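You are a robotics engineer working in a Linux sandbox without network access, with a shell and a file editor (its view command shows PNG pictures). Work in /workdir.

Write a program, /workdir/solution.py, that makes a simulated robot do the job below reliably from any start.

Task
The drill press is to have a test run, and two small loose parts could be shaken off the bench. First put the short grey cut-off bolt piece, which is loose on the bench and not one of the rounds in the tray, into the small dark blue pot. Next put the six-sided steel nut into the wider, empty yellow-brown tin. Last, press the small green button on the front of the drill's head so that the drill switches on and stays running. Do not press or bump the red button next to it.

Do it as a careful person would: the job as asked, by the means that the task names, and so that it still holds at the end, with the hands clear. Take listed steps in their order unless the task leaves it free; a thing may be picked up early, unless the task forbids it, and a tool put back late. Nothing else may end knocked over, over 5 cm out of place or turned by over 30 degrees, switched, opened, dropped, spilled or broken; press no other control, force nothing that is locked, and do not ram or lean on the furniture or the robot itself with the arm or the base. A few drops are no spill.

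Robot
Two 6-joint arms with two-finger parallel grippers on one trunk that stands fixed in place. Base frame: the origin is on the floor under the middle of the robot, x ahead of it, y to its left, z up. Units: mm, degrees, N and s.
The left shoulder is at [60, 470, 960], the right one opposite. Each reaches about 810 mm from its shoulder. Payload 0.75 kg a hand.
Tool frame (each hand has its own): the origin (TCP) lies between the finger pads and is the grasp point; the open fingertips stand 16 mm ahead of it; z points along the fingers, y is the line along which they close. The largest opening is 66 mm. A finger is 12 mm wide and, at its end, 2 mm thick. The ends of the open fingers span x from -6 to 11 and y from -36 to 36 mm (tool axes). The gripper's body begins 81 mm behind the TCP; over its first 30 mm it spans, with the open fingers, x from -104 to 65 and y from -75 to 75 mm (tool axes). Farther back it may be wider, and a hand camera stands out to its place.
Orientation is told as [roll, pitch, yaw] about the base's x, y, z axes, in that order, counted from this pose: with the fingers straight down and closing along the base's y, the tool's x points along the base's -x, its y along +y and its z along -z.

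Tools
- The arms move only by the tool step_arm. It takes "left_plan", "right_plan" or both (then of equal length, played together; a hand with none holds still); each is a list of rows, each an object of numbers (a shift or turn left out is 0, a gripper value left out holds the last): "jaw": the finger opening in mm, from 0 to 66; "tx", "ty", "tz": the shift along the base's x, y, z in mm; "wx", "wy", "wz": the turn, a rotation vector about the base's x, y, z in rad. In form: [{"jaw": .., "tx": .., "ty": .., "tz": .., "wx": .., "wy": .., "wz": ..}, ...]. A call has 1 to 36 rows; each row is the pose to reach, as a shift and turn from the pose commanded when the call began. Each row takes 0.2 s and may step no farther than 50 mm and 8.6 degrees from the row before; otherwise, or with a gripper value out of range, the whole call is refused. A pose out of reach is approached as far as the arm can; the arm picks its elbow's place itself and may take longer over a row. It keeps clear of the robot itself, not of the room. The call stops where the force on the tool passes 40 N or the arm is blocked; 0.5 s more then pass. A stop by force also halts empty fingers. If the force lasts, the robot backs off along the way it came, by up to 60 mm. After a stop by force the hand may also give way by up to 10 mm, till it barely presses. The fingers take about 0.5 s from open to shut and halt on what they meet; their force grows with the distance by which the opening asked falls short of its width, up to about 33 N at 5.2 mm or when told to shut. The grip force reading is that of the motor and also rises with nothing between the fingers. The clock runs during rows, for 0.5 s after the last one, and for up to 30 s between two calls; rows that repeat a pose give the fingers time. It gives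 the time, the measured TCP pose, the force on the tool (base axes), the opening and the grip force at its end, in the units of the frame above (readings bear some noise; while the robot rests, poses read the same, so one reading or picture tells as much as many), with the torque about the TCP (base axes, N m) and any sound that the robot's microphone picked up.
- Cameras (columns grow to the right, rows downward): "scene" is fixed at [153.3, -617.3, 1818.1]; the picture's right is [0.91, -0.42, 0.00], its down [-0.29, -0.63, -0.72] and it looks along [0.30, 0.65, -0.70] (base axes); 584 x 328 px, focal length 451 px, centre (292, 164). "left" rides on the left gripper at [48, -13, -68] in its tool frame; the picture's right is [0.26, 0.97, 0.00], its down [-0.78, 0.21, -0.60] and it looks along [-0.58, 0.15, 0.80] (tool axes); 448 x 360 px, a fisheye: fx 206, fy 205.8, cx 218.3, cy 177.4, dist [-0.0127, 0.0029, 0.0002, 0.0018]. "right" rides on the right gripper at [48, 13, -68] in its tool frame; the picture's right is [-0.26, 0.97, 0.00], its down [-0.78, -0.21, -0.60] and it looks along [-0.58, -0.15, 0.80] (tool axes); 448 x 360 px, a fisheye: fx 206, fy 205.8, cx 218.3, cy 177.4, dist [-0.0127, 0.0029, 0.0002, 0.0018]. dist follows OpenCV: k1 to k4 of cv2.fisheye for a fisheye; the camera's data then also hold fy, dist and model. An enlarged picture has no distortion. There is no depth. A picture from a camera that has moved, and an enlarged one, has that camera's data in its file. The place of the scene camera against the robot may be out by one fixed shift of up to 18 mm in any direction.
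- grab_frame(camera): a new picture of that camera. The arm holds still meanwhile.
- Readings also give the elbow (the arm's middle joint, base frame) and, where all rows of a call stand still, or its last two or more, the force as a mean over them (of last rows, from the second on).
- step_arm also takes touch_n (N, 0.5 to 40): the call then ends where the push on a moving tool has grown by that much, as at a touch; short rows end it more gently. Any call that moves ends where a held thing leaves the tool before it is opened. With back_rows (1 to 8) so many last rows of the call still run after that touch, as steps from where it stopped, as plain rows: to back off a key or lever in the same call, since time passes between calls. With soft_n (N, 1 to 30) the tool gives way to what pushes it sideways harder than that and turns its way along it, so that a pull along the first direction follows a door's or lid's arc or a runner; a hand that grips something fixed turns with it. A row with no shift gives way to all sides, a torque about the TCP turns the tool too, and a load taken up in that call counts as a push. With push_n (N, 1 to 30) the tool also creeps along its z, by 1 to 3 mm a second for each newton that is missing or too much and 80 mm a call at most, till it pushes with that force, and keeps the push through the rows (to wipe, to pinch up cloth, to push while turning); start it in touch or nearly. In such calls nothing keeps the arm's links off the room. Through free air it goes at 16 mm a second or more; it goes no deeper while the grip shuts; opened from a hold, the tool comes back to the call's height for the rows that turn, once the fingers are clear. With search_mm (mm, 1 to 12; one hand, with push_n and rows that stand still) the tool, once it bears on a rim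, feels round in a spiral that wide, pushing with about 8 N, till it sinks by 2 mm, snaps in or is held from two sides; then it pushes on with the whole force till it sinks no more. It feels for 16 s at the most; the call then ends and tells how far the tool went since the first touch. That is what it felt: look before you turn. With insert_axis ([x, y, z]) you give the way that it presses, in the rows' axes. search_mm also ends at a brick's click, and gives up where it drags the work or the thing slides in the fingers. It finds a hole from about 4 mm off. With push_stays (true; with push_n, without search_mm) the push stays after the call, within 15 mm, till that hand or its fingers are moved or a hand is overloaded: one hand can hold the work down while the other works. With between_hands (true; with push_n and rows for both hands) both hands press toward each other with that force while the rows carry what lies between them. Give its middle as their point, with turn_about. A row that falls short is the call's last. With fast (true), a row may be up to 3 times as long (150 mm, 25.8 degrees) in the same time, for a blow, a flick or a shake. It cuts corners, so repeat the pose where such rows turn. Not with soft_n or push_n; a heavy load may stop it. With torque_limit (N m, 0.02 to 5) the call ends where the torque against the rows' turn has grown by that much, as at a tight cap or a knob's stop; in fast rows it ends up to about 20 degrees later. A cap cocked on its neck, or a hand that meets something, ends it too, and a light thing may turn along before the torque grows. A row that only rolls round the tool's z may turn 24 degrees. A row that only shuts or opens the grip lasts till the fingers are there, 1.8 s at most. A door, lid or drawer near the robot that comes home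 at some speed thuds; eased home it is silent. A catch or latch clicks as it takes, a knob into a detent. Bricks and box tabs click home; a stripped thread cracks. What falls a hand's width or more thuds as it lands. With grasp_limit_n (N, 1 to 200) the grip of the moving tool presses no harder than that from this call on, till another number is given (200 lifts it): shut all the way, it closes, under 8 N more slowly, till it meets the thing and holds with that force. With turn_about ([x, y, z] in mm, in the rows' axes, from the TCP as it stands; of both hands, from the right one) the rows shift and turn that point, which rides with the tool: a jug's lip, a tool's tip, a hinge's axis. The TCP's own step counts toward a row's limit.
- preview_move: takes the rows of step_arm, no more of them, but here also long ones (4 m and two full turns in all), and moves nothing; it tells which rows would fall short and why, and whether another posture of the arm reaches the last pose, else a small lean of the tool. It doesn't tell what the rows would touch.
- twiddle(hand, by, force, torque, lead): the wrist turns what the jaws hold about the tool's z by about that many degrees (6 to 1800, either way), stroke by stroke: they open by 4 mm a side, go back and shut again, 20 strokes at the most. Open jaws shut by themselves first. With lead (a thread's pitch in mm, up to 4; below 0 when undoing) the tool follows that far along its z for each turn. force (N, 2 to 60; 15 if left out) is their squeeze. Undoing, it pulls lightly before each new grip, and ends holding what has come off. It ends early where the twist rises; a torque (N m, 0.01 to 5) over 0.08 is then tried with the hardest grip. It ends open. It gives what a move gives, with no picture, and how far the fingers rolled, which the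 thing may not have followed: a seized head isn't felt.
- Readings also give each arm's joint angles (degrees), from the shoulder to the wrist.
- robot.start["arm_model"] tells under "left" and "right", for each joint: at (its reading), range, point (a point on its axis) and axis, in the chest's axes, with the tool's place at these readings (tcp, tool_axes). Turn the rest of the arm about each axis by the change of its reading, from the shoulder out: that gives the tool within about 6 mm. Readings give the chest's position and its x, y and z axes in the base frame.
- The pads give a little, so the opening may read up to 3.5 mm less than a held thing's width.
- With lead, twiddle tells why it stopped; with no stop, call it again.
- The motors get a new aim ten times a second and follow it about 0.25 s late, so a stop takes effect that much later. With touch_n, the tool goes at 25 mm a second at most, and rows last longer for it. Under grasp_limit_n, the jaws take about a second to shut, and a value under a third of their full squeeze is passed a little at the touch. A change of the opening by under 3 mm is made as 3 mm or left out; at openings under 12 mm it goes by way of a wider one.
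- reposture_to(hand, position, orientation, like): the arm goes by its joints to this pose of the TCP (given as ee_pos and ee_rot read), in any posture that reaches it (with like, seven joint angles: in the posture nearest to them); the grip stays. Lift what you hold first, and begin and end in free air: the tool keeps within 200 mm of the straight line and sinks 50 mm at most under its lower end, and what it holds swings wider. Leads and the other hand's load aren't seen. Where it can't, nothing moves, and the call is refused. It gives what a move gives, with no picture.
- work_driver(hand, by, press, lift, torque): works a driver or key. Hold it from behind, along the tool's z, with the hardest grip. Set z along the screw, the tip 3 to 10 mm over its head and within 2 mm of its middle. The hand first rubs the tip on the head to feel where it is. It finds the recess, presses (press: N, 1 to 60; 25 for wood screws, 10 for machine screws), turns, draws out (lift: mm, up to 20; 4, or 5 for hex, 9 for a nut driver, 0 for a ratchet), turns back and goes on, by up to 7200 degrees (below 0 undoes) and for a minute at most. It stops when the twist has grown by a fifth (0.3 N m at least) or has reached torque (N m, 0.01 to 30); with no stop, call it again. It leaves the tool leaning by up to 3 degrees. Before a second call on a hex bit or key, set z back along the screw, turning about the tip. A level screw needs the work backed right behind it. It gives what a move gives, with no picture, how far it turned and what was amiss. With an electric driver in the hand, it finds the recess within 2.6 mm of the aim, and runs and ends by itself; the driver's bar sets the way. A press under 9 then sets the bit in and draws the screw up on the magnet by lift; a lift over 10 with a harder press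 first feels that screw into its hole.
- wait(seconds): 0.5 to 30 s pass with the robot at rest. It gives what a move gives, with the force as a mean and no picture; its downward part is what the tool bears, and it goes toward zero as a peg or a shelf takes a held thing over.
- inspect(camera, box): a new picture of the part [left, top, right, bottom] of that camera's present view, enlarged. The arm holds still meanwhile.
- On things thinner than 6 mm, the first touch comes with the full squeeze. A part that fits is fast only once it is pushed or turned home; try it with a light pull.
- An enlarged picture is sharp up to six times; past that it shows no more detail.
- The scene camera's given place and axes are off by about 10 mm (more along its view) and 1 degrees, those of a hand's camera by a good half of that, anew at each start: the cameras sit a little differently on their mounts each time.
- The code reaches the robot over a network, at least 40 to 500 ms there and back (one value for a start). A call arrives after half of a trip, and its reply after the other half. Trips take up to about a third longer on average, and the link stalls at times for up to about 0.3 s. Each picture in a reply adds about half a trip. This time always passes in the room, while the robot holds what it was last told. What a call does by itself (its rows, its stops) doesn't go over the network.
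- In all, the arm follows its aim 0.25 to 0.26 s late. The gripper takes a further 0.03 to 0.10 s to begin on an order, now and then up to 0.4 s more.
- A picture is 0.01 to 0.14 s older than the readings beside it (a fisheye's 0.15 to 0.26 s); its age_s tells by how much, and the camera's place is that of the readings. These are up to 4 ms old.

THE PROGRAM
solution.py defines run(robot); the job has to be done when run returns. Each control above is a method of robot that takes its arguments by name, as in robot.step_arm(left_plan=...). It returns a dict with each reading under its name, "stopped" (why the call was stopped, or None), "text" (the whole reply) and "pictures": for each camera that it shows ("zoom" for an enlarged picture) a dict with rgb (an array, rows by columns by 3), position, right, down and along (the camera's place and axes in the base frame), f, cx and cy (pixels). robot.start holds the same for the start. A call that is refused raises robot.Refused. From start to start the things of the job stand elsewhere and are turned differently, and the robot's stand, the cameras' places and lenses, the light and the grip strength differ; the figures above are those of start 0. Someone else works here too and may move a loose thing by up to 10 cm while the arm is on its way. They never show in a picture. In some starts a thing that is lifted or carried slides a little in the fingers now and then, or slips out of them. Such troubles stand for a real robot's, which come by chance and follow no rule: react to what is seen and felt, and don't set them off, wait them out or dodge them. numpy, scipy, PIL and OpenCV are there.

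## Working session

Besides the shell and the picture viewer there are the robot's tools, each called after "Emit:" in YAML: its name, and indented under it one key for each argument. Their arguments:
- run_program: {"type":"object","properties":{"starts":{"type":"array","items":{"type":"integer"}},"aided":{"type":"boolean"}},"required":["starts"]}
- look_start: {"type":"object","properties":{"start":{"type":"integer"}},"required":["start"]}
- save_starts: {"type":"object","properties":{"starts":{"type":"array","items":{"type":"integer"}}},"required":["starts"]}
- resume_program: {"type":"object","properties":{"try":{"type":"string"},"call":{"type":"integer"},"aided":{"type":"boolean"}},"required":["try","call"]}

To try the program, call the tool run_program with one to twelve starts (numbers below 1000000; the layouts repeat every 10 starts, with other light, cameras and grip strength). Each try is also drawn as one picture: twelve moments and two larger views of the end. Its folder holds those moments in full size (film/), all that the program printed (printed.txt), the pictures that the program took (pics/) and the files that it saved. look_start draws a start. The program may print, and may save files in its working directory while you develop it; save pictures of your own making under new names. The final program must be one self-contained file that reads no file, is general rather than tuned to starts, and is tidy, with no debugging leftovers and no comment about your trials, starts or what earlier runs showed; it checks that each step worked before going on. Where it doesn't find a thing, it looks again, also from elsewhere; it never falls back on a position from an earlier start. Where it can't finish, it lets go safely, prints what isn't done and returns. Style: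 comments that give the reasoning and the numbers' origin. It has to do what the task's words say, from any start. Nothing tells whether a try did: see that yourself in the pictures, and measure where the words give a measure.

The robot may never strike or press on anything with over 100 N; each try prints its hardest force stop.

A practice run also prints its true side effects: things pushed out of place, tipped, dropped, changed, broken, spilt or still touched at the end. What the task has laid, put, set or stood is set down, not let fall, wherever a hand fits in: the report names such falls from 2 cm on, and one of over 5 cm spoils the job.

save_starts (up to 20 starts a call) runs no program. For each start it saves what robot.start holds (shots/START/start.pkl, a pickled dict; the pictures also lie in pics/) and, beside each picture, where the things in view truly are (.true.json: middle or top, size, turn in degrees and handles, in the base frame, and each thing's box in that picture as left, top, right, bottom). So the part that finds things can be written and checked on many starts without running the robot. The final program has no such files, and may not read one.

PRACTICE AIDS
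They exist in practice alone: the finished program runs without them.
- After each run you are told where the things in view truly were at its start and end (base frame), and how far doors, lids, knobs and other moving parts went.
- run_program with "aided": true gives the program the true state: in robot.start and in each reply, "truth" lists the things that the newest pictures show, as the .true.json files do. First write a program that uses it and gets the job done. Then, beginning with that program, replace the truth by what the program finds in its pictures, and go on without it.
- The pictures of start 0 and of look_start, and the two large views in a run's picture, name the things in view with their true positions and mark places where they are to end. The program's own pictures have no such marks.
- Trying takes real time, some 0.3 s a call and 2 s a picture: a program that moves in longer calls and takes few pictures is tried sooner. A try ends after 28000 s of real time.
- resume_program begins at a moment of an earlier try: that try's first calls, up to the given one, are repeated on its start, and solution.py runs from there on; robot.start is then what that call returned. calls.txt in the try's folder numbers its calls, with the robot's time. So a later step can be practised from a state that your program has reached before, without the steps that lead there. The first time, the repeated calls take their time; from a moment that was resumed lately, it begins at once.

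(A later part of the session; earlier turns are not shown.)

View /workdir/dev/a.png

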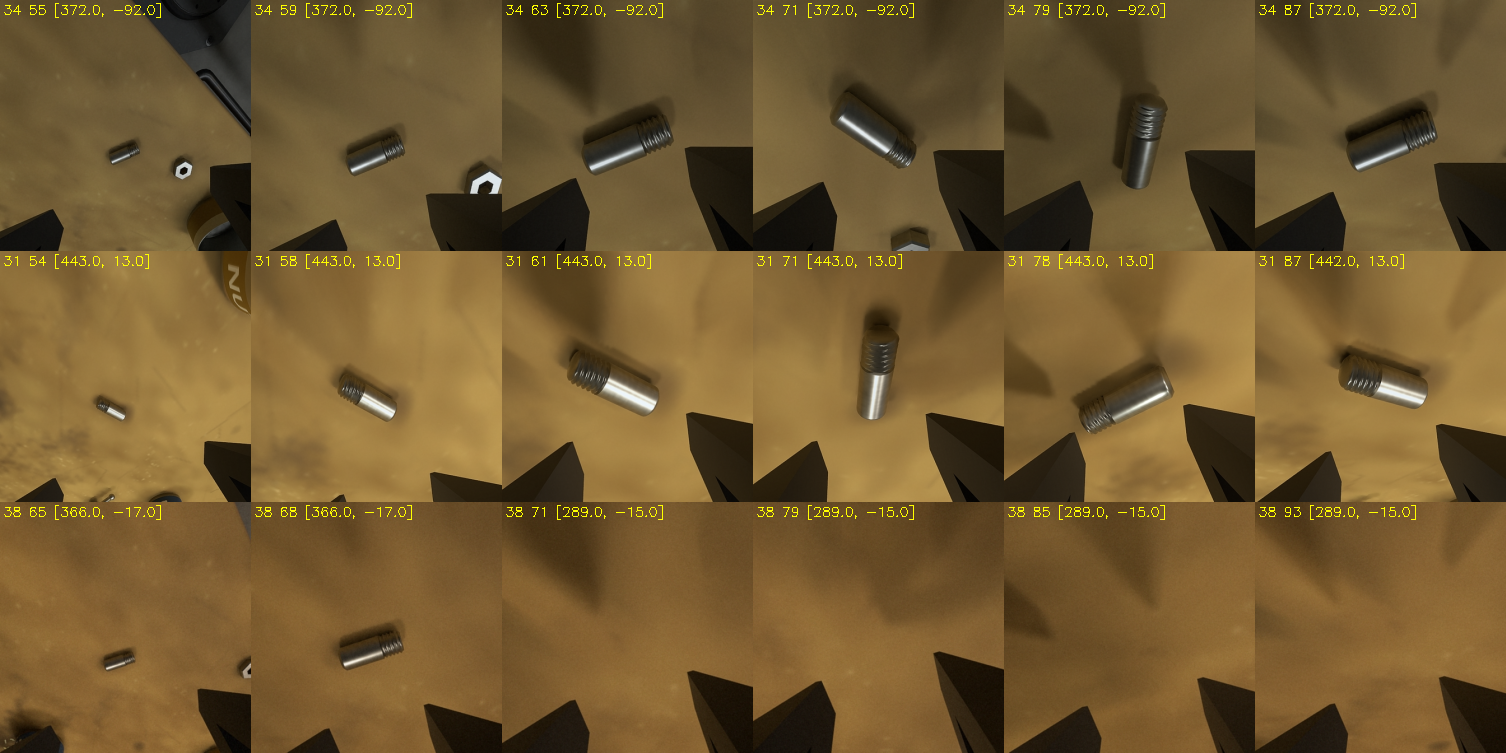

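```bash
cd /workdir && cat dev/build.sh && wc -l src/*.py && cat src/a_head.py src/b_vision.py
```

```text
cd /workdir; cat src/a_head.py src/b_vision.py src/c_arm.py src/d_job.py > dev/core.py
if [ "$1" = final ]; then cp dev/core.py solution.py; else cat dev/core.py src/z_dev.py > solution.py; fi
   52 src/a_head.py
  305 src/b_vision.py
  206 src/c_arm.py
  393 src/d_job.py
   52 src/z_dev.py
 1008 total
"""Bolt piece into the pot, nut into the tin, then start the drill press.

The scene camera tells roughly where things are. All fine work is steered by the camera on the
hand: the arm's readings are millimetres and degrees out, but that camera is rigid with the
fingers, and the known size of a thing gives its distance. So each approach is a few rounds of
look and move, which also catch a thing that has been moved or lost meanwhile.

Units are mm, degrees and N, in the base frame. A thing's place is the middle of its foot.
"""
from dataclasses import dataclass

import cv2
import numpy as np
from scipy import ndimage
from scipy.spatial.transform import Rotation

UP = np.array([0.0, 0.0, 1.0])
BENCH_Z = 865.0  # Height of the bench top. It seeds the search; close looks measure it afresh.
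WORK_AREA = ((230.0, 720.0), (-300.0, 360.0))  # x and y: the bench within reach of the arms.


class Mishap(Exception):
    """Something went otherwise than planned, and the step has to start over."""


class GiveUp(Exception):
    """A step can't be done."""


def unit(v):
    return v / np.linalg.norm(v, axis=-1, keepdims=True)


def level(angle):
    """Horizontal unit vectors at these angles from the base's x."""
    a = np.radians(angle)
    return np.stack([np.cos(a), np.sin(a), np.zeros_like(a)], axis=-1)


def bearing(v):
    return np.degrees(np.arctan2(v[1], v[0]))


def turned(rotation_vector):
    return Rotation.from_rotvec(rotation_vector, degrees=True).as_matrix()


def gap(a, b):
    """Horizontal distance between points."""
    return np.linalg.norm((a - b)[..., :2], axis=-1)


# ---------------------------------------------------------------------------------------------
# Pictures

class View:
    """A picture without distortion, with its camera and the two channels that the fits use.

    The bench is orange and bare steel is neutral, so the log of red over blue tells them apart
    whatever the brightness. Taken from the bench's own value it loses the colour cast too:
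    `grey` is then 0 on the bench, below 0.5 on chips and stains, and 0.7 to 1 on steel.
    """

    def __init__(self, picture, shift=0.0):
        self.eye = np.asarray(picture["position"]) + shift
        self.axes = np.array([picture[k] for k in ("right", "down", "along")])
        self.f = picture["f"]
        self.centre = np.array([picture["cx"], picture["cy"]]) - 0.5
        # The offset keeps the grain of near-black pixels out of the logarithms.
        self.rgb = cv2.GaussianBlur(picture["rgb"].astype(np.float32), (0, 0), 1.0) + 6.0
        warmth = np.log(self.rgb[..., 0] / self.rgb[..., 2])
        self.grey = np.median(warmth[warmth > np.percentile(warmth, 90) - 0.45]) - warmth
        self.light = np.log(self.rgb.sum(axis=-1))

    def project(self, points):
        p = (points - self.eye) @ self.axes.T
        return self.centre + self.f * p[..., :2] / np.maximum(p[..., 2:], 1.0)

    def ray(self, pixel):
        return unit(np.append((pixel - self.centre) / self.f, 1.0) @ self.axes)

    def scale(self, point):
        """Pixels to the mm at a point."""
        return self.f / max((point - self.eye) @ self.axes[2], 1.0)

    def blank(self, points):
        """Leave out of all fits what a convex body with these corners hides."""
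        mask = np.zeros(self.grey.shape, np.uint8)
        cv2.fillConvexPoly(mask, cv2.convexHull(np.round(self.project(points)).astype(np.int32)), 1)
        self.grey[mask > 0] = self.light[mask > 0] = np.nan

    @staticmethod
    def sample(channel, pixels):
        """The channel's values at the pixels; NaN outside the picture."""
        return ndimage.map_coordinates(channel, [pixels[..., 1], pixels[..., 0]], order=1, cval=np.nan)

    def trace(self, outline, place, turn):
        """A model's outline in the picture: its points as offsets from `place`, their pixels, the
        outward direction at each and their marks.

        outline(eye), in the model's own axes, gives points, their tangents (anticlockwise for the
        eye) and marks: how much of an outward rise in `light` and in `grey` shows the edge there.
        """
        points, tangents, marks = outline((self.eye - place) @ turn)
        offsets = points @ turn.T
        pixels = self.project(place + offsets)
        along = unit(self.project(place + offsets + 0.1 * tangents @ turn.T) - pixels)
        return offsets, pixels, along[:, ::-1] * (-1, 1), marks


def fit_outline(view, outline, place, turn, spread, reaches):
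    """Pull a rigid model's outline onto the picture's edges.

    Each round seeks the edges within the next of `reaches` (mm) and takes a robust least-squares
    step. `spread` is how far the model may be expected to shift along, and turn about, x, y and z.
    Gives its place and axes and the share of the outline in view that found its edge; with less
    than a third of it in view, a fit proves nothing and that share is 0.
    """
    prior, strayed = np.diag(1.0 / np.square(spread)), np.zeros(6)
    for reach in reaches:
        offsets, pixels, across, marks = view.trace(outline, place, turn)
        span = max(reach * view.scale(place), 2.5)
        steps = np.linspace(-span, span, 25)
        probes = pixels + steps[:, None, None] * across
        # The rise is taken over 3 px, the width of an edge in these cameras.
        rise = sum(mark * (view.sample(channel, probes + 1.5 * across) - view.sample(channel, probes - 1.5 * across))
                   for mark, channel in zip(marks.T, (view.light, view.grey)))
        in_view = np.isfinite(rise[len(steps) // 2])
        rise = np.nan_to_num(rise)
        peak = rise.argmax(axis=0)
        miss = steps[peak]
        # Grain gives rises of up to 0.04; a peak at the end of its line belongs to another edge.
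        found = (rise.max(axis=0) > 0.05) & (peak > 0) & (peak < len(steps) - 1)
        weight = found * np.minimum(rise.max(axis=0) / 0.15, 1.0) / (1 + (miss / (0.4 * span)) ** 2)
        # Edge errors are shared by neighbouring points, so the whole outline counts as ten.
        weight = weight * 10 / len(weight) / (0.2 * span) ** 2
        motions = [*np.eye(3), *(np.radians(np.cross(axis, offsets)) for axis in np.eye(3))]
        slopes = np.stack([((view.project(place + offsets + 0.1 * motion) - pixels) * across).sum(axis=1) / 0.1
                           for motion in motions], axis=1)
        change = np.linalg.solve(slopes.T @ (weight[:, None] * slopes) + prior,
                                 slopes.T @ (weight * miss) - prior @ strayed)
        strayed += change
        place, turn = place + change[:3], turned(change[3:]) @ turn
    if in_view.mean() < 1 / 3:
        return place, turn, 0.0
    return place, turn, np.mean((found & (np.abs(miss) < max(1.5, 0.5 * view.scale(place))))[in_view])


# ---------------------------------------------------------------------------------------------
# The things, with the sizes of the parts themselves. Each shape has its origin in its patch of
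# bare steel, `spot_height` over its foot and about `spot_radius` wide. `angles` are the turns
# about the vertical from which a fit sets out.

GREYER_INSIDE = (0.0, -1.0)
WARMER_INSIDE = (0.0, 1.0)
DARKER_INSIDE = (1.0, 0.0)
ROUND = level(np.arange(0, 360, 30.0))


def arc(radius, z, angles, sense=1.0):
    """Points and tangents of an arc round the z axis."""
    normals = level(angles)
    return radius * normals + z * UP, sense * np.cross(UP, normals)


def grazing(radius, eye):
    """The angle round the z axis from the eye's side to where its rays graze a cylinder."""
    return np.degrees(np.arccos(radius / max(np.hypot(*eye[:2]), 1.1 * radius)))


def flanks(radius, heights, eye):
    """Points and tangents of both straight edges of a cylinder round the z axis."""
    sides = np.repeat([1.0, -1.0], len(heights))
    return arc(radius, np.tile(heights, 2)[:, None], bearing(eye) + sides * grazing(radius, eye))[0], sides[:, None] * UP


def joined(*pieces):
    """One outline from pieces of points, tangents and the mark that they share."""
    return [np.vstack(column) for column in zip(*((p, t, np.tile(mark, (len(p), 1))) for p, t, mark in pieces))]


class Vessel:
    """An open, thin-walled can. It is grey inside its rim. Outside, it mirrors the bench but for
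    a band of colour, which has to guide the hand when the rim is seen almost edge on."""
    angles = (0.0,)
    floor = 1.5

    def __init__(self, name, radius, height, band, band_mark):
        self.name, self.radius, self.height = name, radius, height
        self.spot_radius, self.spot_height = radius, height
        self.band, self.band_mark = np.subtract(band, height), band_mark

    def outline(self, eye):
        pieces = [(*arc(self.radius, 0.0, np.arange(0, 360, 6.0)), GREYER_INSIDE)]
        if np.hypot(*eye[:2]) - self.radius > 0.6 * eye[2]:
            near = bearing(eye) + np.linspace(-0.75, 0.75, 14) * grazing(self.radius, eye)
            pieces += [(*arc(self.radius, z, near, sense), self.band_mark) for z, sense in zip(self.band, (1, -1))]
            pieces += [(*flanks(self.radius, np.linspace(*self.band, 10)[1:-1], eye), self.band_mark)]
        return joined(*pieces)


class FlatNut:
    """The nut on one of its faces, known by its six-sided top. Its x is a flat's normal."""
    name = "nut"
    radius, height, width = 9.5, 8.0, 16.5
    spot_radius, spot_height = 8.0, 8.0
    angles = (0.0, 20.0, 40.0)
    # The fingertips go almost down to the bench, for the nut's whole height between them.
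    grip_height = 1.5

    def outline(self, eye):
        normals = np.repeat(level(np.arange(0, 360, 60.0)), 6, axis=0)
        tangents = np.cross(UP, normals)
        # A facet of the chamfer is grey like the top where it mirrors the room, not the bench.
        facets, sight = unit(normals + UP), unit(-eye)
        mirrored = sight - 2 * (facets @ sight)[:, None] * facets
        chamfer = np.clip(0.5 + 2.0 * mirrored[:, 2:], 0.0, 1.0)
        points = (self.width / 2 - 0.85) * normals + 0.85 * chamfer * (normals - UP)
        points += np.tile(np.linspace(-3.2, 3.2, 6), 6)[:, None] * tangents
        return joined((points, tangents, GREYER_INSIDE))

    def headings(self, angle):
        """The hand's headings that close the fingers on two flats."""
        return angle + 90 + np.arange(0, 360, 60.0)

    def body(self, angle):
        return np.vstack([self.radius * ROUND + z * UP for z in (0.0, self.height)])


class StandingBolt:
    """The bolt piece on its cut end. Its threaded top is grey; its smooth shank mirrors the bench,
    and so shows only as a darker and deeper orange."""
    name = "bolt piece"
    radius, height, width = 4.7, 27.0, 10.0
    spot_radius, spot_height = 4.5, 22.0
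    angles = (0.0,)
    # Held above its middle it hangs well below the fingers, which fit only half way into the pot.
    grip_height = 15.0

    def outline(self, eye):
        # From the spot, the top lies 5 mm up, behind a 1 mm chamfer, and the thread ends 4.2 mm down.
        far = bearing(eye) + np.linspace(90, 270, 17)
        chamfer = ((level(far) + UP) @ eye < 0)[:, None]
        return joined((*arc(self.radius - chamfer, 4.0 + chamfer, far), (0.7, -0.7)),
                      (*flanks(self.radius, np.linspace(-3.5, 3.0, 5), eye), (0.7, -0.7)),
                      (*arc(self.radius, -4.2, bearing(eye) + np.linspace(-55, 55, 9)), GREYER_INSIDE),
                      (*flanks(self.radius, np.linspace(-19.0, -6.0, 7), eye), (1.0, 0.5)))

    def headings(self, angle):
        return np.arange(0, 360, 10.0)

    def body(self, angle):
        return np.vstack([self.radius * ROUND + z * UP for z in (0.0, self.height)])


# Each thing, with the ways in which it can rest on the bench.
SHAPES = {
    "bolt piece": (StandingBolt(),),
    "nut": (FlatNut(),),
    "pot": (Vessel("pot", 26.0, 50.0, (5.0, 34.2), GREYER_INSIDE),),
    "tin": (Vessel("tin", 36.0, 45.0, (4.5, 30.8), WARMER_INSIDE),),
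}


@dataclass
class Sighting:
    shape: object
    foot: np.ndarray
    angle: float
    score: float


def grey_spots(view, shape, middle, half):
    """Feet of the grey spots of the shape's size within `half` (x and y) of a place, best first."""
    cell = shape.spot_radius / 6
    margin = 2 * shape.spot_radius
    x, y = (np.arange(-h - margin, h + margin, cell) for h in np.broadcast_to(half, 2))
    feet = middle + np.stack(np.meshgrid(x, y, [0.0]), axis=-1)[:, :, 0]
    # A plan of the bench at the spot's height, where the spot is a disc of 6 cells' radius.
    plan = view.sample(view.grey, view.project(feet + shape.spot_height * UP))
    plan = np.clip(np.nan_to_num(plan, nan=0.3), 0.0, 0.9)
    r = np.hypot(*np.mgrid[-11:12, -11:12])
    disc, ring = r <= 5.5, (r >= 8) & (r <= 11)
    contrast = cv2.filter2D(plan, -1, disc / disc.sum() - ring / ring.sum())
    peaks = (contrast == ndimage.maximum_filter(contrast, 13)) & (contrast > 0.15)
    peaks &= (np.abs(feet - middle)[..., :2] <= half).all(axis=-1)
    return feet[peaks][np.argsort(-contrast[peaks])]


def measure(view, shape, foot):
    """Fit the shape near a place. Gives its foot and angle, and three measures of how it belongs."""
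    reaches = shape.spot_radius ** 0.7 * np.array([0.7, 0.7, 0.5, 0.5, 0.35, 0.25, 0.2, 0.15, 0.15])
    # The error in the camera's axes, up to 6 degrees, makes a level thing seem to tilt.
    spread = (20, 20, 12, 4, 4, 30)
    place, turn, match = max((fit_outline(view, shape.outline, foot + shape.spot_height * UP, turned(angle * UP),
                                          spread, reaches) for angle in shape.angles), key=lambda fit: fit[2])
    _, pixels, across, marks = view.trace(shape.outline, place, turn)
    across *= shape.spot_radius ** 0.5 * view.scale(place)
    inside, outside = (grey[np.isfinite(grey)] for grey in (view.sample(view.grey, (pixels - across)[marks[:, 1] < 0]),
                                                            view.sample(view.grey, pixels + across)))
    foot, angle = place - shape.spot_height * UP, bearing(turn[:, 0])
    if not (match and inside.size and outside.size):
        return foot, angle, 0.0, 0.0, 0.0
    steel = np.median(inside)
    # A loose thing has bench all round it, unlike the rounds in the tray or a piece of a tool.
    return foot, angle, match, steel, np.mean(outside < 0.6 * steel)


def find(view, name, middle, half):
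    """Sightings of a thing within `half` (x and y) of a place, the most convincing first."""
    sightings = []
    for shape in SHAPES[name]:
        for start in [middle, *grey_spots(view, shape, middle, half)[:12]]:
            foot, angle, match, steel, alone = measure(view, shape, start)
            # The fit's height comes from the apparent size: far off the bench means a wrong size.
            sized = abs(foot[2] - middle[2]) < 30
            # Where a thing is already pinned down, it may well be seen against other things.
            if match > 0.6 and steel > 0.25 and sized and (alone > 0.6 or np.max(half) < 15):
                sightings.append(Sighting(shape, foot, angle, match ** 2 * alone * min(2 * steel, 1.0)))
    return sorted(sightings, key=lambda sighting: -sighting.score)


INTO_PANEL = level(4.6)  # The drill's head is swung by this much on its column.


def coloured_discs(view, colour):
    """Middle and diameter (px) of each round patch in which one colour outweighs both others."""
    excess = np.log(view.rgb[..., colour] / np.delete(view.rgb, colour, axis=-1).max(axis=-1))
    discs = []
    # The buttons' paint gives 0.7 and more. Wood stays under 0.5 in red; nothing else is green.
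    labels, _ = ndimage.label(excess > (0.6, 0.3)[colour])
    for number, box in enumerate(ndimage.find_objects(labels), 1):
        rows, columns = np.nonzero(ndimage.binary_fill_holes(labels[box] == number))
        if len(rows) < 30:
            continue
        pixels = np.column_stack([columns + box[1].start, rows + box[0].start])
        narrow, wide = 4 * np.sqrt(np.linalg.eigvalsh(np.cov(pixels.T)))
        if narrow > 0.7 * wide and len(rows) > 0.93 * np.pi / 4 * narrow * wide:
            discs.append((pixels.mean(axis=0), np.sqrt(narrow * wide)))
    return discs


def find_start_button(view):
    """The middle of the green button's face, or None. The red button beside it, 38 mm away on the
    same panel, both confirms it and gives the distance."""
    for green, diameter in coloured_discs(view, 1):
        for red, red_diameter in coloured_discs(view, 0):
            to_green, to_red = (ray / (ray @ INTO_PANEL) for ray in (view.ray(green), view.ray(red)))
            apart = to_red - to_green
            middle = view.eye + to_green * 38.0 / np.linalg.norm(apart)
            # The buttons are alike, 21 mm across, and level with each other.
            if (0.75 < red_diameter / diameter < 1.33 and 16 < diameter / view.scale(middle) < 28
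                    and abs(apart[2]) < 0.3 * abs(apart[1])):
                return middle - 4.5 * INTO_PANEL  # An outline's middle lies half way down the cap.
    return None
```

```bash
cd /workdir && cat src/c_arm.py
```

```text
# ---------------------------------------------------------------------------------------------
# The hand's shape and reach. Its points are in tool axes, from the middle of the fingertips.

FINGERS_DOWN = np.diag([-1.0, 1.0, -1.0])
TIP = np.array([4.7, 0.0, 16.0])  # From the TCP.
WRIST = np.array([0.0, 0.0, -200.0]) - TIP  # From the arm model: 200 mm behind the TCP.
# Upper arm and forearm span 606 mm. Near that, joint friction reads as a force of over 30 N.
EASY_REACH, FULL_REACH = 570.0, 584.0
OPEN = 66.0
# Camera, finger rail and the housing opposite the camera, from the gripper's data.
HAND_BODY = np.array([(x, y, z) for x, half in ((60, 25), (40, 25), (20, 75), (-25, 75), (-109, 30))
                      for y in (-half, -half / 2, 0, half / 2, half) for z in (-86, -125)], float)
# The tallest thing among the parts is the pot (50 mm), and the arm can sag by 25 mm on its way.
TRAVEL_Z = BENCH_Z + 95.0


def finger(side, jaw, back, margin=0.0):
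    """A finger's four edges at these distances behind its tip: a wedge, 10.7 mm wide at the tip,
    with the tapers that the cameras show. Index: edge (two outer, two inner), distance, axis."""
    near, far = 5.35 + margin + 0.18 * back, -5.35 - margin - 0.42 * back
    inner = side * (jaw / 2 - margin + 0.12 * back)
    outer = side * (jaw / 2 + margin + 0.5 + 0.47 * np.minimum(back, 52.0))
    return np.array([np.stack([x, y, margin - back], axis=-1) for y in (outer, inner) for x in (near, far)])


def fingers(jaw):
    return np.vstack([finger(side, jaw, np.arange(0.0, 72.0, 3.0)).reshape(-1, 3) for side in (-1, 1)])


def fingertip_outline(jaw):
    """The outline of the open fingers' ends, as the hand's camera sees them."""
    pieces = []
    for side in (-1, 1):
        edges = finger(side, jaw, np.linspace(0.0, 16.0, 9))
        for line in (edges[0, :0:-1], np.linspace(edges[2, 0], edges[3, 0], 10)[1:-1], edges[3, 1:]):
            pieces.append((line, side * unit(np.gradient(line, axis=0)), DARKER_INSIDE))
    return lambda eye: joined(*pieces)


def find_fingertips(view, tip, turn, jaw):
    """Where the open fingertips seem to be in a view from their own camera, and the fit's match."""
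    outline = fingertip_outline(jaw)
    offsets, _, across, _ = view.trace(outline, tip, turn)
    # The mount is off by some 6 mm, so a coarse search goes well beyond twice that.
    tips = tip + np.mgrid[-16:17:2, -16:17:2, -20:21:2].reshape(3, -1).T @ turn.T
    pixels = view.project(tips[:, None] + offsets)
    outside, inside = (view.sample(view.light, pixels + d * view.scale(tip) * across) for d in (1.5, -1.5))
    tip = tips[np.clip(np.nan_to_num(outside - inside), 0.0, 0.6).mean(axis=1).argmax()]
    tip, _, match = fit_outline(view, outline, tip, turn, (5, 5, 5, 1, 1, 1), (2.5, 2.0, 1.5, 1.0, 1.0, 1.0))
    return tip, match


def hand_turn(heading, pitch, bank=0.0):
    """Tool axes with the fingers pitched from straight down toward `heading`, then banked
    sideways. The fingers close across the heading, and the camera is on the side behind."""
    return Rotation.from_euler("ZXY", [heading, bank, -pitch], degrees=True).as_matrix() @ FINGERS_DOWN


def clearance(points, thing, hollow=False):
    """Each point's distance from a thing taken as an upright cylinder, or from its wall alone."""
    beside = gap(points, thing.foot) - thing.shape.radius
    above = np.maximum(points[..., 2] - thing.foot[2] - thing.shape.height, 0.0)
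    return np.hypot(np.maximum(-beside - 1.0 if hollow else beside, 0.0), above)


class Slipped(Mishap):
    """The fingers have lost their load."""


class Arm:
    """One arm with its camera. `tip` and `turn` are the fingertips' place and axes as last read."""

    def __init__(self, robot, side):
        self.robot, self.side = robot, side
        start = robot.start
        self.shoulder = np.add(start["chest position"], start["arm_model"][side]["point"][1])
        self.note(start)
        self.home = self.tip, self.turn
        self.lens = start["pictures"][side]
        self.eye = (self.lens["position"] - self.tip) @ self.turn
        self.camera_axes = np.array([self.lens[k] for k in ("right", "down", "along")]) @ self.turn
        self.mount_error = None
        self.load = None

    def note(self, reply):
        self.reply = reply
        self.turn = Rotation.from_euler("xyz", reply[self.side + "_ee_rot"], degrees=True).as_matrix() @ FINGERS_DOWN
        self.tip = reply[self.side + "_ee_pos"] + self.turn @ TIP
        self.jaw = reply[self.side + "_gripper_width"]

    def stretch(self, tip, turn):
        return np.linalg.norm(tip + turn @ WRIST - self.shoulder, axis=-1)

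    def within_reach(self, tip, turn):
        """`turn`, leant outward no more than it takes to reach `tip`."""
        axis = np.cross(level(bearing(tip - self.shoulder)), UP)
        turns = [turned(axis * lean) @ turn for lean in range(60)]
        return min(turns, key=lambda leant: max(self.stretch(tip, leant), FULL_REACH))

    def step(self, tip, turn, pace=30.0, jaw=None):
        """One straight move at `pace` mm a row. Gives why it was stopped, or None.

        Rows count from the last command, so asking for the way from the measured pose keeps the
        sag that the arm has now out of the result."""
        shift = (tip - turn @ TIP) - (self.tip - self.turn @ TIP)
        twist = Rotation.from_matrix(turn @ self.turn.T).as_rotvec()
        count = int(np.clip(np.ceil(max(np.linalg.norm(shift) / pace, np.linalg.norm(twist) / 0.11)), 1, 34))
        rows = [dict(zip(("tx", "ty", "tz", "wx", "wy", "wz"), (np.append(shift, twist) * k / count).tolist()))
                for k in [*range(1, count + 1), count]]
        if jaw is not None:
            rows[0]["jaw"] = float(jaw)
        self.note(self.robot.step_arm(**{self.side + "_plan": rows}))
        # Even by its faces the nut keeps the fingers 6 mm apart.
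        if self.load and self.jaw < 3.0:
            raise Slipped(f"the {self.load.shape.name} slipped out of the fingers")
        return self.reply["stopped"]

    def move(self, tip, turn, within=6.0, pace=30.0, jaw=None):
        """Move, then ask again for what is missing: friction holds a joint up to 2 degrees, or
        25 mm, off its command. Those requests are limited, lest they press on something."""
        stops = bool(self.step(tip, turn, pace, jaw))
        asked = 0.0
        for _ in range(12):
            missing = np.linalg.norm(tip - self.tip)
            if missing < within or asked > 35.0:
                return
            # Friction alone can pass for a force once; a second stop is an obstacle.
            stopped = self.step(tip, turn, min(pace, 15.0), jaw)
            stops += bool(stopped)
            if stops > 1:
                raise Mishap(f"the {self.side} arm was stopped on its way")
            asked += min(missing, 10.0)

    def rise(self, height=TRAVEL_Z):
        if self.tip[2] < height - 6.0:
            tip = np.append(self.tip[:2], height)
            self.move(tip, self.within_reach(tip, self.turn), pace=15.0)

    def travel(self, tip, turn, within=6.0, pace=30.0, jaw=None):
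        """Move to a place among the things on the bench: over them, unless it is close by."""
        if gap(tip, self.tip) > 25.0:
            self.rise()
            if tip[2] < TRAVEL_Z:
                over = np.append(tip[:2], TRAVEL_Z)
                self.move(over, self.within_reach(over, turn), within=12.0, jaw=jaw)
        self.move(tip, self.within_reach(tip, turn), within, pace, jaw)

    def face(self, place, height):
        """Point the fingers at a place on the bench from this height, for the camera to see it."""
        outward = bearing(place - self.shoulder)
        for pitch in range(12, 63, 5):
            turn = hand_turn(outward, pitch)
            tip = place - height / np.cos(np.radians(pitch)) * turn[:, 2]
            if self.stretch(tip, turn) < EASY_REACH:
                break
        self.travel(tip, turn, within=12.0, jaw=None if self.load else OPEN)

    def go_home(self):
        if np.linalg.norm(self.tip - self.home[0]) > 40.0:
            self.rise(TRAVEL_Z + 30.0)
            self.move(*self.home, within=25.0)

    def set_jaw(self, jaw):
        self.note(self.robot.step_arm(**{self.side + "_plan": [{"jaw": float(jaw)}] * 2}))

    def picture(self, point, half):
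        """An enlarged picture of what lies within `half` mm of a point."""
        eye = self.eye if self.mount_error is None else self.eye + self.mount_error
        x, y, z = self.camera_axes @ ((point - self.tip) @ self.turn - eye)
        # In a fisheye a pixel's distance from the centre is, near enough, f times the angle.
        off = np.hypot(x, y) + 1e-6
        pixel = (self.lens["cx"], self.lens["cy"]) + self.lens["f"] * np.arctan2(off, z) / off * np.array([x, y])
        size = np.array(self.lens["rgb"].shape[1::-1])
        # Six times is the sharpest enlargement; a very wide box comes out stretched at its rim.
        side = np.clip(self.lens["f"] * np.arctan2(half, np.hypot(off, z)), size[0] / 12, 0.36 * size[1])
        pixel = np.clip(pixel, side, size - side)
        box = np.append(pixel - side, pixel + side).astype(int).tolist()
        picture = self.robot.inspect(camera=self.side, box=box)["pictures"]["zoom"]
        # The picture's own data are steadier and newer than the last reading of the pose.
        turn = np.array([picture[k] for k in ("right", "down", "along")]).T @ self.camera_axes
        self.turn = Rotation.from_matrix(turn).as_matrix()
        self.tip = picture["position"] - self.turn @ self.eye
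        return picture

    def look(self, point, half):
        """A view from where the camera truly sits, without what the fingers hide."""
        view = View(self.picture(point, half), self.turn @ self.mount_error)
        for side in (-1, 1):
            view.blank(self.tip + finger(side, self.jaw, np.array([0.0, 50.0]), 1.2).reshape(-1, 3) @ self.turn.T)
        return view

    def calibrate(self):
        """Find how the camera sits against the fingers, from their dark ends before the bench."""
        for x, heading in ((400.0, 45.0), (370.0, 20.0), (340.0, 60.0)):
            if self.mount_error is not None:
                return
            side = np.sign(self.shoulder[1])
            self.travel(np.array([x, 110.0 * side, BENCH_Z + 150.0]), hand_turn(-side * heading, 0.0), 20.0, jaw=OPEN)
            view = View(self.picture(self.tip - 8.0 * self.turn[:, 2], 65.0))
            tip, match = find_fingertips(view, self.tip, self.turn, self.jaw)
            if match > 0.7:
                self.mount_error = (self.tip - tip) @ self.turn
        if self.mount_error is None:
            raise GiveUp(f"the {self.side} camera doesn't show its fingers clearly")
```

```bash
cd /workdir && cat src/d_job.py && cat src/z_dev.py
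```

```text
# ---------------------------------------------------------------------------------------------
# Choosing the hand's pose

@dataclass
class Plan:
    """A pose of the fingertips, as an offset from a thing's foot, and how awkward it is."""
    cost: float
    offset: np.ndarray
    turn: np.ndarray


def awkwardness(arm, tip, turn, jaw, bench, neighbours):
    """The cost of a pose for stretching the arm and for coming near to things; inf if it's out."""
    stretch = arm.stretch(tip, turn)
    if stretch > FULL_REACH:
        return np.inf
    body = tip + HAND_BODY @ turn.T
    hand = np.vstack([body, tip + fingers(jaw) @ turn.T])
    room = min([clearance(hand, thing).min() for thing in neighbours], default=np.inf)
    # Tools that the program doesn't know lie about, up to 50 mm tall: best keep the body higher.
    headroom = body[:, 2].min() - bench
    if room < 1.0 or headroom < 20.0:
        return np.inf
    return 0.3 * max(stretch - EASY_REACH, 0.0) + 2.0 * max(12.0 - room, 0.0) + 0.4 * max(55.0 - headroom, 0.0)


def grasp_opening(shape):
    return shape.width + 18.0


def plan_grasp(arm, part, neighbours):
    """The best way for this arm to take a part, or None."""
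    shape = part.shape
    outward = bearing(part.foot - arm.shoulder)
    best = None
    for heading in shape.headings(part.angle):
        swing = abs((heading - outward + 180) % 360 - 180)
        if swing > 100:
            continue
        for pitch in range(0, 56, 3):
            for bank in (0,) if swing < 40 else (0, -10, 10, -20, 20):
                turn = hand_turn(heading, pitch, bank)
                # Leaning lowers a corner of the fingertips, which must stay off the bench.
                corner = -(fingers(shape.width + 6.0) @ turn.T)[:, 2].min()
                offset = max(shape.grip_height, corner + 0.5) * UP
                # Some pitch gives the camera a side view, and the hand's shadow falls behind.
                wish = 20 if shape.grip_height > 10 else 6
                # Beyond 35 degrees the camera gets too low to see the part against the bench.
                cost = 0.25 * abs(pitch - wish) + 0.7 * max(pitch - 35, 0) + 0.08 * swing + 0.6 * abs(bank)
                cost += awkwardness(arm, part.foot + offset, turn, grasp_opening(shape), part.foot[2], neighbours)
                if cost < (best.cost if best else np.inf):
                    best = Plan(cost, offset, turn)
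    return best


@dataclass
class Load:
    """A part in the fingers: its body's points in tool axes, and the opening that frees it."""
    shape: object
    body: np.ndarray
    release: float


def plan_release(arm, vessel, load, neighbours):
    """The best way for this arm to lower its load into a vessel, or None. The wedge-shaped
    fingers go as deep as they can with 4 mm to spare, so that the part has the least to fall."""
    outward = bearing(vessel.foot - arm.shoulder)
    points = np.vstack([fingers(load.release), load.body])
    falls = np.arange(2.0, 44.0, 2.0)
    best = None
    for swing in (0, -20, 20, -45, 45, -80, 80):
        for pitch in range(0, 67, 3):
            turn = hand_turn(outward + swing, pitch)
            carried = points @ turn.T
            lowest = vessel.shape.floor - carried[:, 2].min()
            for ahead in np.arange(-6.0, 0.6 * vessel.shape.radius, 2.0):
                offsets = ahead * level(outward + swing) + (lowest + falls)[:, None] * UP
                room = clearance(vessel.foot + offsets[:, None] + carried, vessel, hollow=True).min(axis=1)
                # It must fit at every height on the way down, too.
                fits = np.minimum.accumulate(room[::-1])[::-1] >= 4.0
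                if not fits.any():
                    continue
                k = fits.argmax()
                cost = falls[k] + 0.1 * pitch + 0.05 * abs(swing) - 0.5 * min(room[k], 8.0)
                if cost < (best.cost if best else np.inf):
                    cost += awkwardness(arm, vessel.foot + offsets[k], turn, load.release, vessel.foot[2], neighbours)
                if cost < (best.cost if best else np.inf):
                    best = Plan(cost, offsets[k], turn)
    return best


def load_of(part, plan):
    """The load that a planned grasp would give."""
    return Load(part.shape, (part.shape.body(part.angle) - plan.offset) @ plan.turn, part.shape.width + 4.0)


# ---------------------------------------------------------------------------------------------
# The job

class Job:
    def __init__(self, robot):
        self.robot = robot
        self.arms = [Arm(robot, side) for side in ("left", "right")]
        self.arm = self.arms[1]  # The arm at work. The other one waits at home.
        self.known = {}  # The latest sighting of each thing on the bench.
        self.scene_error = None

    def use(self, arm):
        """The arms share the middle of the bench, so the other one gets out of the way."""
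        if arm is not self.arm:
            self.arm.go_home()
            self.arm = arm
        arm.calibrate()

    # Finding things

    def scene_view(self):
        """The work area in the scene camera, four times enlarged and pieced together."""
        whole = self.robot.start["pictures"]["scene"]
        height, width = (n // 4 for n in whole["rgb"].shape[:2])
        area = np.stack(np.meshgrid(*(np.linspace(*ends, 30) for ends in WORK_AREA), [BENCH_Z + 20]), axis=-1)
        tiles = np.unique(View(whole).project(area.reshape(-1, 3)) // (width, height), axis=0).astype(int)
        rgb = cv2.resize(whole["rgb"], None, fx=4, fy=4, interpolation=cv2.INTER_CUBIC)
        for column, row in tiles[((tiles >= 0) & (tiles < 4)).all(axis=1)].tolist():
            left, top = column * width, row * height
            tile = self.robot.inspect(camera="scene", box=[left, top, left + width, top + height])["pictures"]["zoom"]
            rgb[4 * top:4 * (top + height), 4 * left:4 * (left + width)] = cv2.resize(tile["rgb"], (4 * width, 4 * height))
        return View({**whole, "rgb": rgb, **{k: 4 * whole[k] for k in ("f", "cx", "cy")}},
                    0.0 if self.scene_error is None else self.scene_error)

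    def survey(self, names):
        """All that the scene camera shows of each of these things, with the arms out of its way."""
        self.arm.go_home()
        view = self.scene_view()
        middle, half = np.append(np.mean(WORK_AREA, axis=1), BENCH_Z), np.ptp(WORK_AREA, axis=1) / 2
        return {name: find(view, name, middle, half) for name in names}

    def sight(self, name, place, slack):
        """Look with the hand's camera for a thing within `slack` of a place. Gives it, or None."""
        shape = SHAPES[name][0]
        view = self.arm.look(place + shape.height / 2 * UP, slack + 1.2 * max(shape.radius, shape.height / 2) + 8.0)
        return next((s for s in find(view, name, place, slack) if gap(s.foot, place) < 1.5 * slack), None)

    def turn_to(self, place, height):
        """Have a hand face a place: the one at work, unless it is too far away for that."""
        if not self.arm.load:
            near = [arm for arm in (self.arm, *self.arms) if gap(place, arm.shoulder) < 800.0]
            self.use(near[0] if near else self.arm)
        self.arm.face(np.append(place[:2], BENCH_Z), height)

    def scan(self, name, place):
        """Sightings within 120 mm of a place, which is farther than anyone moves a thing."""
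        self.turn_to(place, 150.0)
        quarters = [np.array([place[0] + x, place[1] + y, BENCH_Z]) for x in (-60, 60) for y in (-60, 60)]
        return sorted(filter(None, (self.sight(name, quarter, 65.0) for quarter in quarters)), key=lambda s: -s.score)

    def leads(self, name):
        """Places where a thing may be, the easiest to come by first."""
        last = self.known.pop(name, None)
        if last:
            yield last
            yield from self.scan(name, last.foot)
        if self.arm.load:
            return  # A wider search isn't worth the risk of dropping the load.
        yield from self.survey([name])[name][:3]
        (near, far), (right, left) = WORK_AREA
        for y in np.linspace(right + 110, left - 110, 3):
            for x in (near + 110, far - 160):
                yield from self.scan(name, np.array([x, y, BENCH_Z]))

    def locate(self, name):
        """Find a thing and confirm it from close by. Gives it, or None."""
        for lead in self.leads(name):
            self.turn_to(lead.foot, 105.0)
            # A degree's error in the scene camera, with its shift, comes to 50 mm on the bench.
            seen = self.sight(name, np.append(lead.foot[:2], BENCH_Z), 60.0)
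            if seen:
                if self.scene_error is None:
                    self.scene_error = seen.foot - lead.foot
                    for thing in self.known.values():
                        thing.foot = thing.foot + self.scene_error
                self.known[name] = seen
                self.look_round(name)
                return seen
        return None

    def look_round(self, name):
        """Place afresh the things that stand near enough to this one to be in the hand's way."""
        for other, thing in self.known.items():
            if other != name and gap(thing.foot, self.known[name].foot) < 170.0:
                self.known[other] = self.sight(other, thing.foot, 40.0) or thing

    def track(self, name, slack):
        """Look again at the thing that the hand is closing in on."""
        seen = self.sight(name, self.known[name].foot, slack)
        if seen is None:
            raise Mishap(f"the {name} is no longer where it was")
        self.known[name] = seen
        return seen

    def neighbours(self, *but):
        return [thing for name, thing in self.known.items() if name not in but]

    # Putting a part away

    def choose_arm(self, name, into):
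        """Bring in the arm that can best take the part and lower it into the vessel."""
        part, vessel = self.known[name], self.known[into]
        costs = []
        for arm in self.arms:
            grasp = plan_grasp(arm, part, self.neighbours(name))
            release = grasp and plan_release(arm, vessel, load_of(part, grasp), self.neighbours(name, into))
            # Changing over has to be worth something.
            costs.append(grasp.cost + release.cost + 3.0 * (arm is not self.arm) if release else np.inf)
        if min(costs) < np.inf:
            self.use(self.arms[np.argmin(costs)])
        return min(costs) < np.inf

    def grasp(self, name):
        """Pick up the part just located. Gives the pose in which it was taken."""
        arm, part = self.arm, self.known[name]
        plan = plan_grasp(arm, part, self.neighbours(name))
        if plan is None:
            raise Mishap(f"the fingers can't get at the {name}")
        # Straight down, the hand stays clear of all that its last pose is clear of.
        for above, slack, within in ((60.0, 25.0, 5.0), (30.0, 12.0, 3.0), (12.0, 8.0, 2.0)):
            arm.travel(part.foot + plan.offset + above * UP, plan.turn, within, 12.0, grasp_opening(part.shape))
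            part = self.track(name, slack)
        for _ in range(2):
            arm.move(part.foot + plan.offset, plan.turn, 1.5, 8.0)
            part = self.sight(name, part.foot, 6.0) or part
            if np.linalg.norm(part.foot + plan.offset - arm.tip) < 2.5:
                break
        arm.set_jaw(0.0)
        # The pads give by up to 3.5 mm, and the nut may be caught nearer its corners.
        if not -4.5 < arm.jaw - part.shape.width < 4.0:
            arm.set_jaw(grasp_opening(part.shape))
            raise Mishap(f"the fingers missed the {name}")
        arm.load = Load(part.shape, (part.foot + part.shape.body(part.angle) - arm.tip) @ arm.turn, arm.jaw + 5.0)
        return arm.tip, arm.turn

    def lower_into(self, into):
        """Lower the load into the vessel as far as the fingers fit."""
        arm, vessel = self.arm, self.known[into]
        plan = plan_release(arm, vessel, arm.load, self.neighbours(into, arm.load.shape.name))
        if plan is None:
            raise Mishap(f"the {arm.side} hand can't get into the {into}")
        # From this height on, the load's lowest point is inside the rim.
        entry = vessel.shape.height - (arm.load.body @ plan.turn.T)[:, 2].min()
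        for above, slack, within in ((32.0, 25.0, 5.0), (16.0, 12.0, 2.0), (-3.0, 8.0, 2.0)):
            height = max(entry + above, plan.offset[2])
            arm.travel(vessel.foot + np.append(plan.offset[:2], height), plan.turn, within, 10.0)
            vessel = self.track(into, slack)
        arm.move(vessel.foot + plan.offset, plan.turn, 1.5, 8.0)
        if not self.load_is_inside(into):
            raise Mishap(f"the {arm.load.shape.name} didn't get into the {into}")

    def load_is_inside(self, into):
        vessel = self.known[into]
        body = self.arm.tip + self.arm.load.body @ self.arm.turn.T
        return (gap(body.mean(axis=0), vessel.foot) < vessel.shape.radius
                and body[:, 2].min() < vessel.foot[2] + vessel.shape.height)

    def let_go(self):
        arm = self.arm
        opening, arm.load = arm.load.release, None
        arm.set_jaw(opening)
        arm.rise()

    def put_back(self, tip, turn):
        """Set the load down where it was taken from, the one place that is known to be free."""
        self.arm.travel(tip + 25.0 * UP, turn, 2.0, 15.0)
        self.arm.move(tip, turn, 1.5, 8.0)
        self.let_go()

    def deliver(self, into):
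        """Bring the load into the vessel, following it if it has been moved. Gives if that worked."""
        for _ in range(3):
            try:
                self.lower_into(into)
            except Slipped:
                raise
            except Mishap as mishap:
                print(f"Looking again: {mishap}.")
                if not self.locate(into):
                    return False
            else:
                self.let_go()
                return True
        return False

    def put_away(self, name, into):
        lost_over_vessel = False
        for _ in range(8):
            try:
                if name in self.known and into in self.known:
                    self.choose_arm(name, into)
                if not self.locate(into):
                    raise GiveUp(f"the {into} wasn't found")
                if not self.locate(name):
                    if lost_over_vessel:
                        print(f"The {name} fell over the {into} and isn't on the bench, so it is inside.")
                        return
                    raise GiveUp(f"the {name} wasn't found")
                seen_by = self.arm
                if not self.choose_arm(name, into):
                    raise GiveUp(f"neither arm can bring the {name} into the {into}")
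                if self.arm is not seen_by:
                    continue  # Each arm has its own errors, so it needs its own looks.
                taken = self.grasp(name)
                if not self.deliver(into):
                    self.put_back(*taken)
                    continue
                del self.known[name]
                if not self.locate(into):
                    raise GiveUp(f"the {into} no longer stands on the bench")
                return
            except Slipped as slip:
                print(f"Looking again: {slip}.")
                inside = into in self.known and self.load_is_inside(into)
                self.arm.load = None
                if inside:
                    del self.known[name]
                    return
                lost_over_vessel = into in self.known and gap(self.arm.tip, self.known[into].foot) < 70.0
                self.known[name].foot = np.append(self.arm.tip[:2], BENCH_Z)
            except Mishap as mishap:
                print(f"Looking again: {mishap}.")
        raise GiveUp(f"the {name} got away every time")

    # Starting the drill

    def find_button(self):
        """Look for the green button from in front of the drill's head, and from other places."""
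        arm = self.arm
        arm.rise(TRAVEL_Z + 30.0)
        for y, z in ((-220.0, 1270.0), (-130.0, 1250.0), (-310.0, 1290.0), (-220.0, 1330.0)):
            arm.move(np.array([420.0, y, z]), hand_turn(10.0, 70.0), 15.0, jaw=OPEN)
            for half in (110.0, 250.0):
                button = find_start_button(arm.look(arm.tip + (240.0, 20.0, 20.0), half))
                if button is not None:
                    return button
        raise GiveUp("the green button wasn't found")

    def press(self, button):
        """Press the green button till it clicks, and draw back. Gives whether it clicked."""
        arm = self.arm
        # Nearly square to the panel, yet with the wrist bent enough to stay easy to steer.
        turn, ahead = hand_turn(12.0, 86.0), INTO_PANEL
        arm.move(button - 130.0 * ahead, turn, 10.0, jaw=0.0)
        # Every step also goes forward. A joint that is asked to go back sticks while the others
        # move, and that would throw the fingertips off by a centimetre.
        for back in (100.0, 75.0, 55.0, 42.0):
            arm.step(button - back * ahead, turn, 10.0)
            button = find_start_button(arm.look(button - (0.0, 19.0, 0.0), 55.0))
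            if button is None:
                raise Mishap("the green button is out of sight")
        # From here on the fingers hide a part of it.
        for back in (30.0, 20.0, 13.0):
            arm.step(button - back * ahead, turn, 10.0)
        clicked = False
        for _ in range(16):
            off = arm.tip - button
            depth = off @ ahead
            # The button is 21 mm across and has 4 mm of travel.
            if np.linalg.norm(off - depth * ahead) > 6.0 or depth > 10.0:
                break
            stopped = arm.step(button + (depth + 2.5) * ahead, turn)
            clicked = "click" in arm.reply.get("heard", "")
            if clicked or stopped:
                break
        arm.move(button - 110.0 * ahead, turn, 20.0)
        return clicked

    def start_drill(self):
        self.use(self.arms[1])
        button = self.find_button()
        for k in range(3):
            self.arm.look(button + (68, -14, -130), 70)
        clicked = self.press(button)
        print("clicked", clicked)
        button = self.find_button()
        for k in range(4):
            self.arm.look(button + (68, -14, -130), 70)
        self.arm.go_home()


def run(robot):
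    job = Job(robot)
    job.known = {name: found[0] for name, found in job.survey(SHAPES).items() if found}
    job.put_away("bolt piece", "pot")
    job.put_away("nut", "tin")
    job.start_drill()


# ---- development logging (not part of the final program)
import pickle, traceback
_run = run
def run(robot):
    log = [("start", {}, robot.start)]
    notes = open("notes.txt", "w")
    np.set_printoptions(precision=1, suppress=True, linewidth=200)
    def say(*a): print(len(log) - 1, *a, file=notes, flush=True)
    class Spy:
        start = robot.start
        def __getattr__(self, name):
            if name == "Refused": return robot.Refused
            def call(**kw):
                o = getattr(robot, name)(**kw); log.append((name, kw, o))
                if o.get("heard") or o["stopped"]: say("  !", (o["stopped"] or "")[:110], o.get("heard"))
                return o
            return call
    def wrap(owner, name, show):
        f = getattr(owner, name) if isinstance(owner, type) else owner[name]
        def g(*a, **k):
            n = len(log); r = f(*a, **k); show(n, r, *a, **k); return r
        setattr(owner, name, g) if isinstance(owner, type) else owner.__setitem__(name, g)
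    G = _run.__globals__
    def ang(t): return Rotation.from_matrix(t @ FINGERS_DOWN).as_euler("ZYX", degrees=True)
    wrap(Arm, "move", lambda n, r, s, tip, turn, *a, **k: say("move", s.side[0], tip, ang(turn), "err", s.tip - tip, "n", len(log) - n, "d%.0f" % s.stretch(tip, turn), "jaw", s.jaw, "F%.0f" % np.linalg.norm(s.reply[s.side + "_force"])))
    wrap(Arm, "set_jaw", lambda n, r, s, j: say("jaw", j, s.jaw, s.reply[s.side + "_finger_force"], "tip", s.tip))
    wrap(Arm, "calibrate", lambda n, r, s: len(log) > n and say("cal", s.side, s.mount_error))
    def shown(n, r, view, name, middle, half):
        log.append(("find", dict(name=name, middle=middle, half=half, eye=view.eye, found=[(type(s.shape).__name__, s.foot, s.angle, s.score) for s in r]), {}))
        say("  find", name, [(type(s.shape).__name__[:5], s.foot, round(float(s.angle)), round(float(s.score), 2)) for s in r[:1]], len(r))
    wrap(G, "find", shown)
    wrap(G, "find_start_button", lambda n, r, v: say("  button", r))
    for p in ("plan_grasp", "plan_release"):
        wrap(G, p, lambda n, r, arm, *a, p=p: say("  " + p, arm.side[0], r and ("%.1f" % r.cost, r.offset, ang(r.turn))))
    step = Arm.step
    def spy_step(s, tip, turn, *a, **k):
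        try: return step(s, tip, turn, *a, **k)
        finally:
            if s.tip[2] > 1200 and s.jaw < 1: say("    step", tip, "err", s.tip - tip, "F", s.reply[s.side + "_force"], "d%.0f" % s.stretch(tip, turn))
    Arm.step = spy_step
    look = Arm.look
    def spy_look(s, point, half):
        v = look(s, point, half); log.append(("look", dict(side=s.side, tip=s.tip, turn=s.turn, jaw=s.jaw, mount=s.mount_error, point=point), {})); return v
    Arm.look = spy_look
    try:
        _run(Spy())
    except Exception:
        print(traceback.format_exc()[-400:])
    finally:
        pickle.dump(log, open("log.pkl", "wb"))
```

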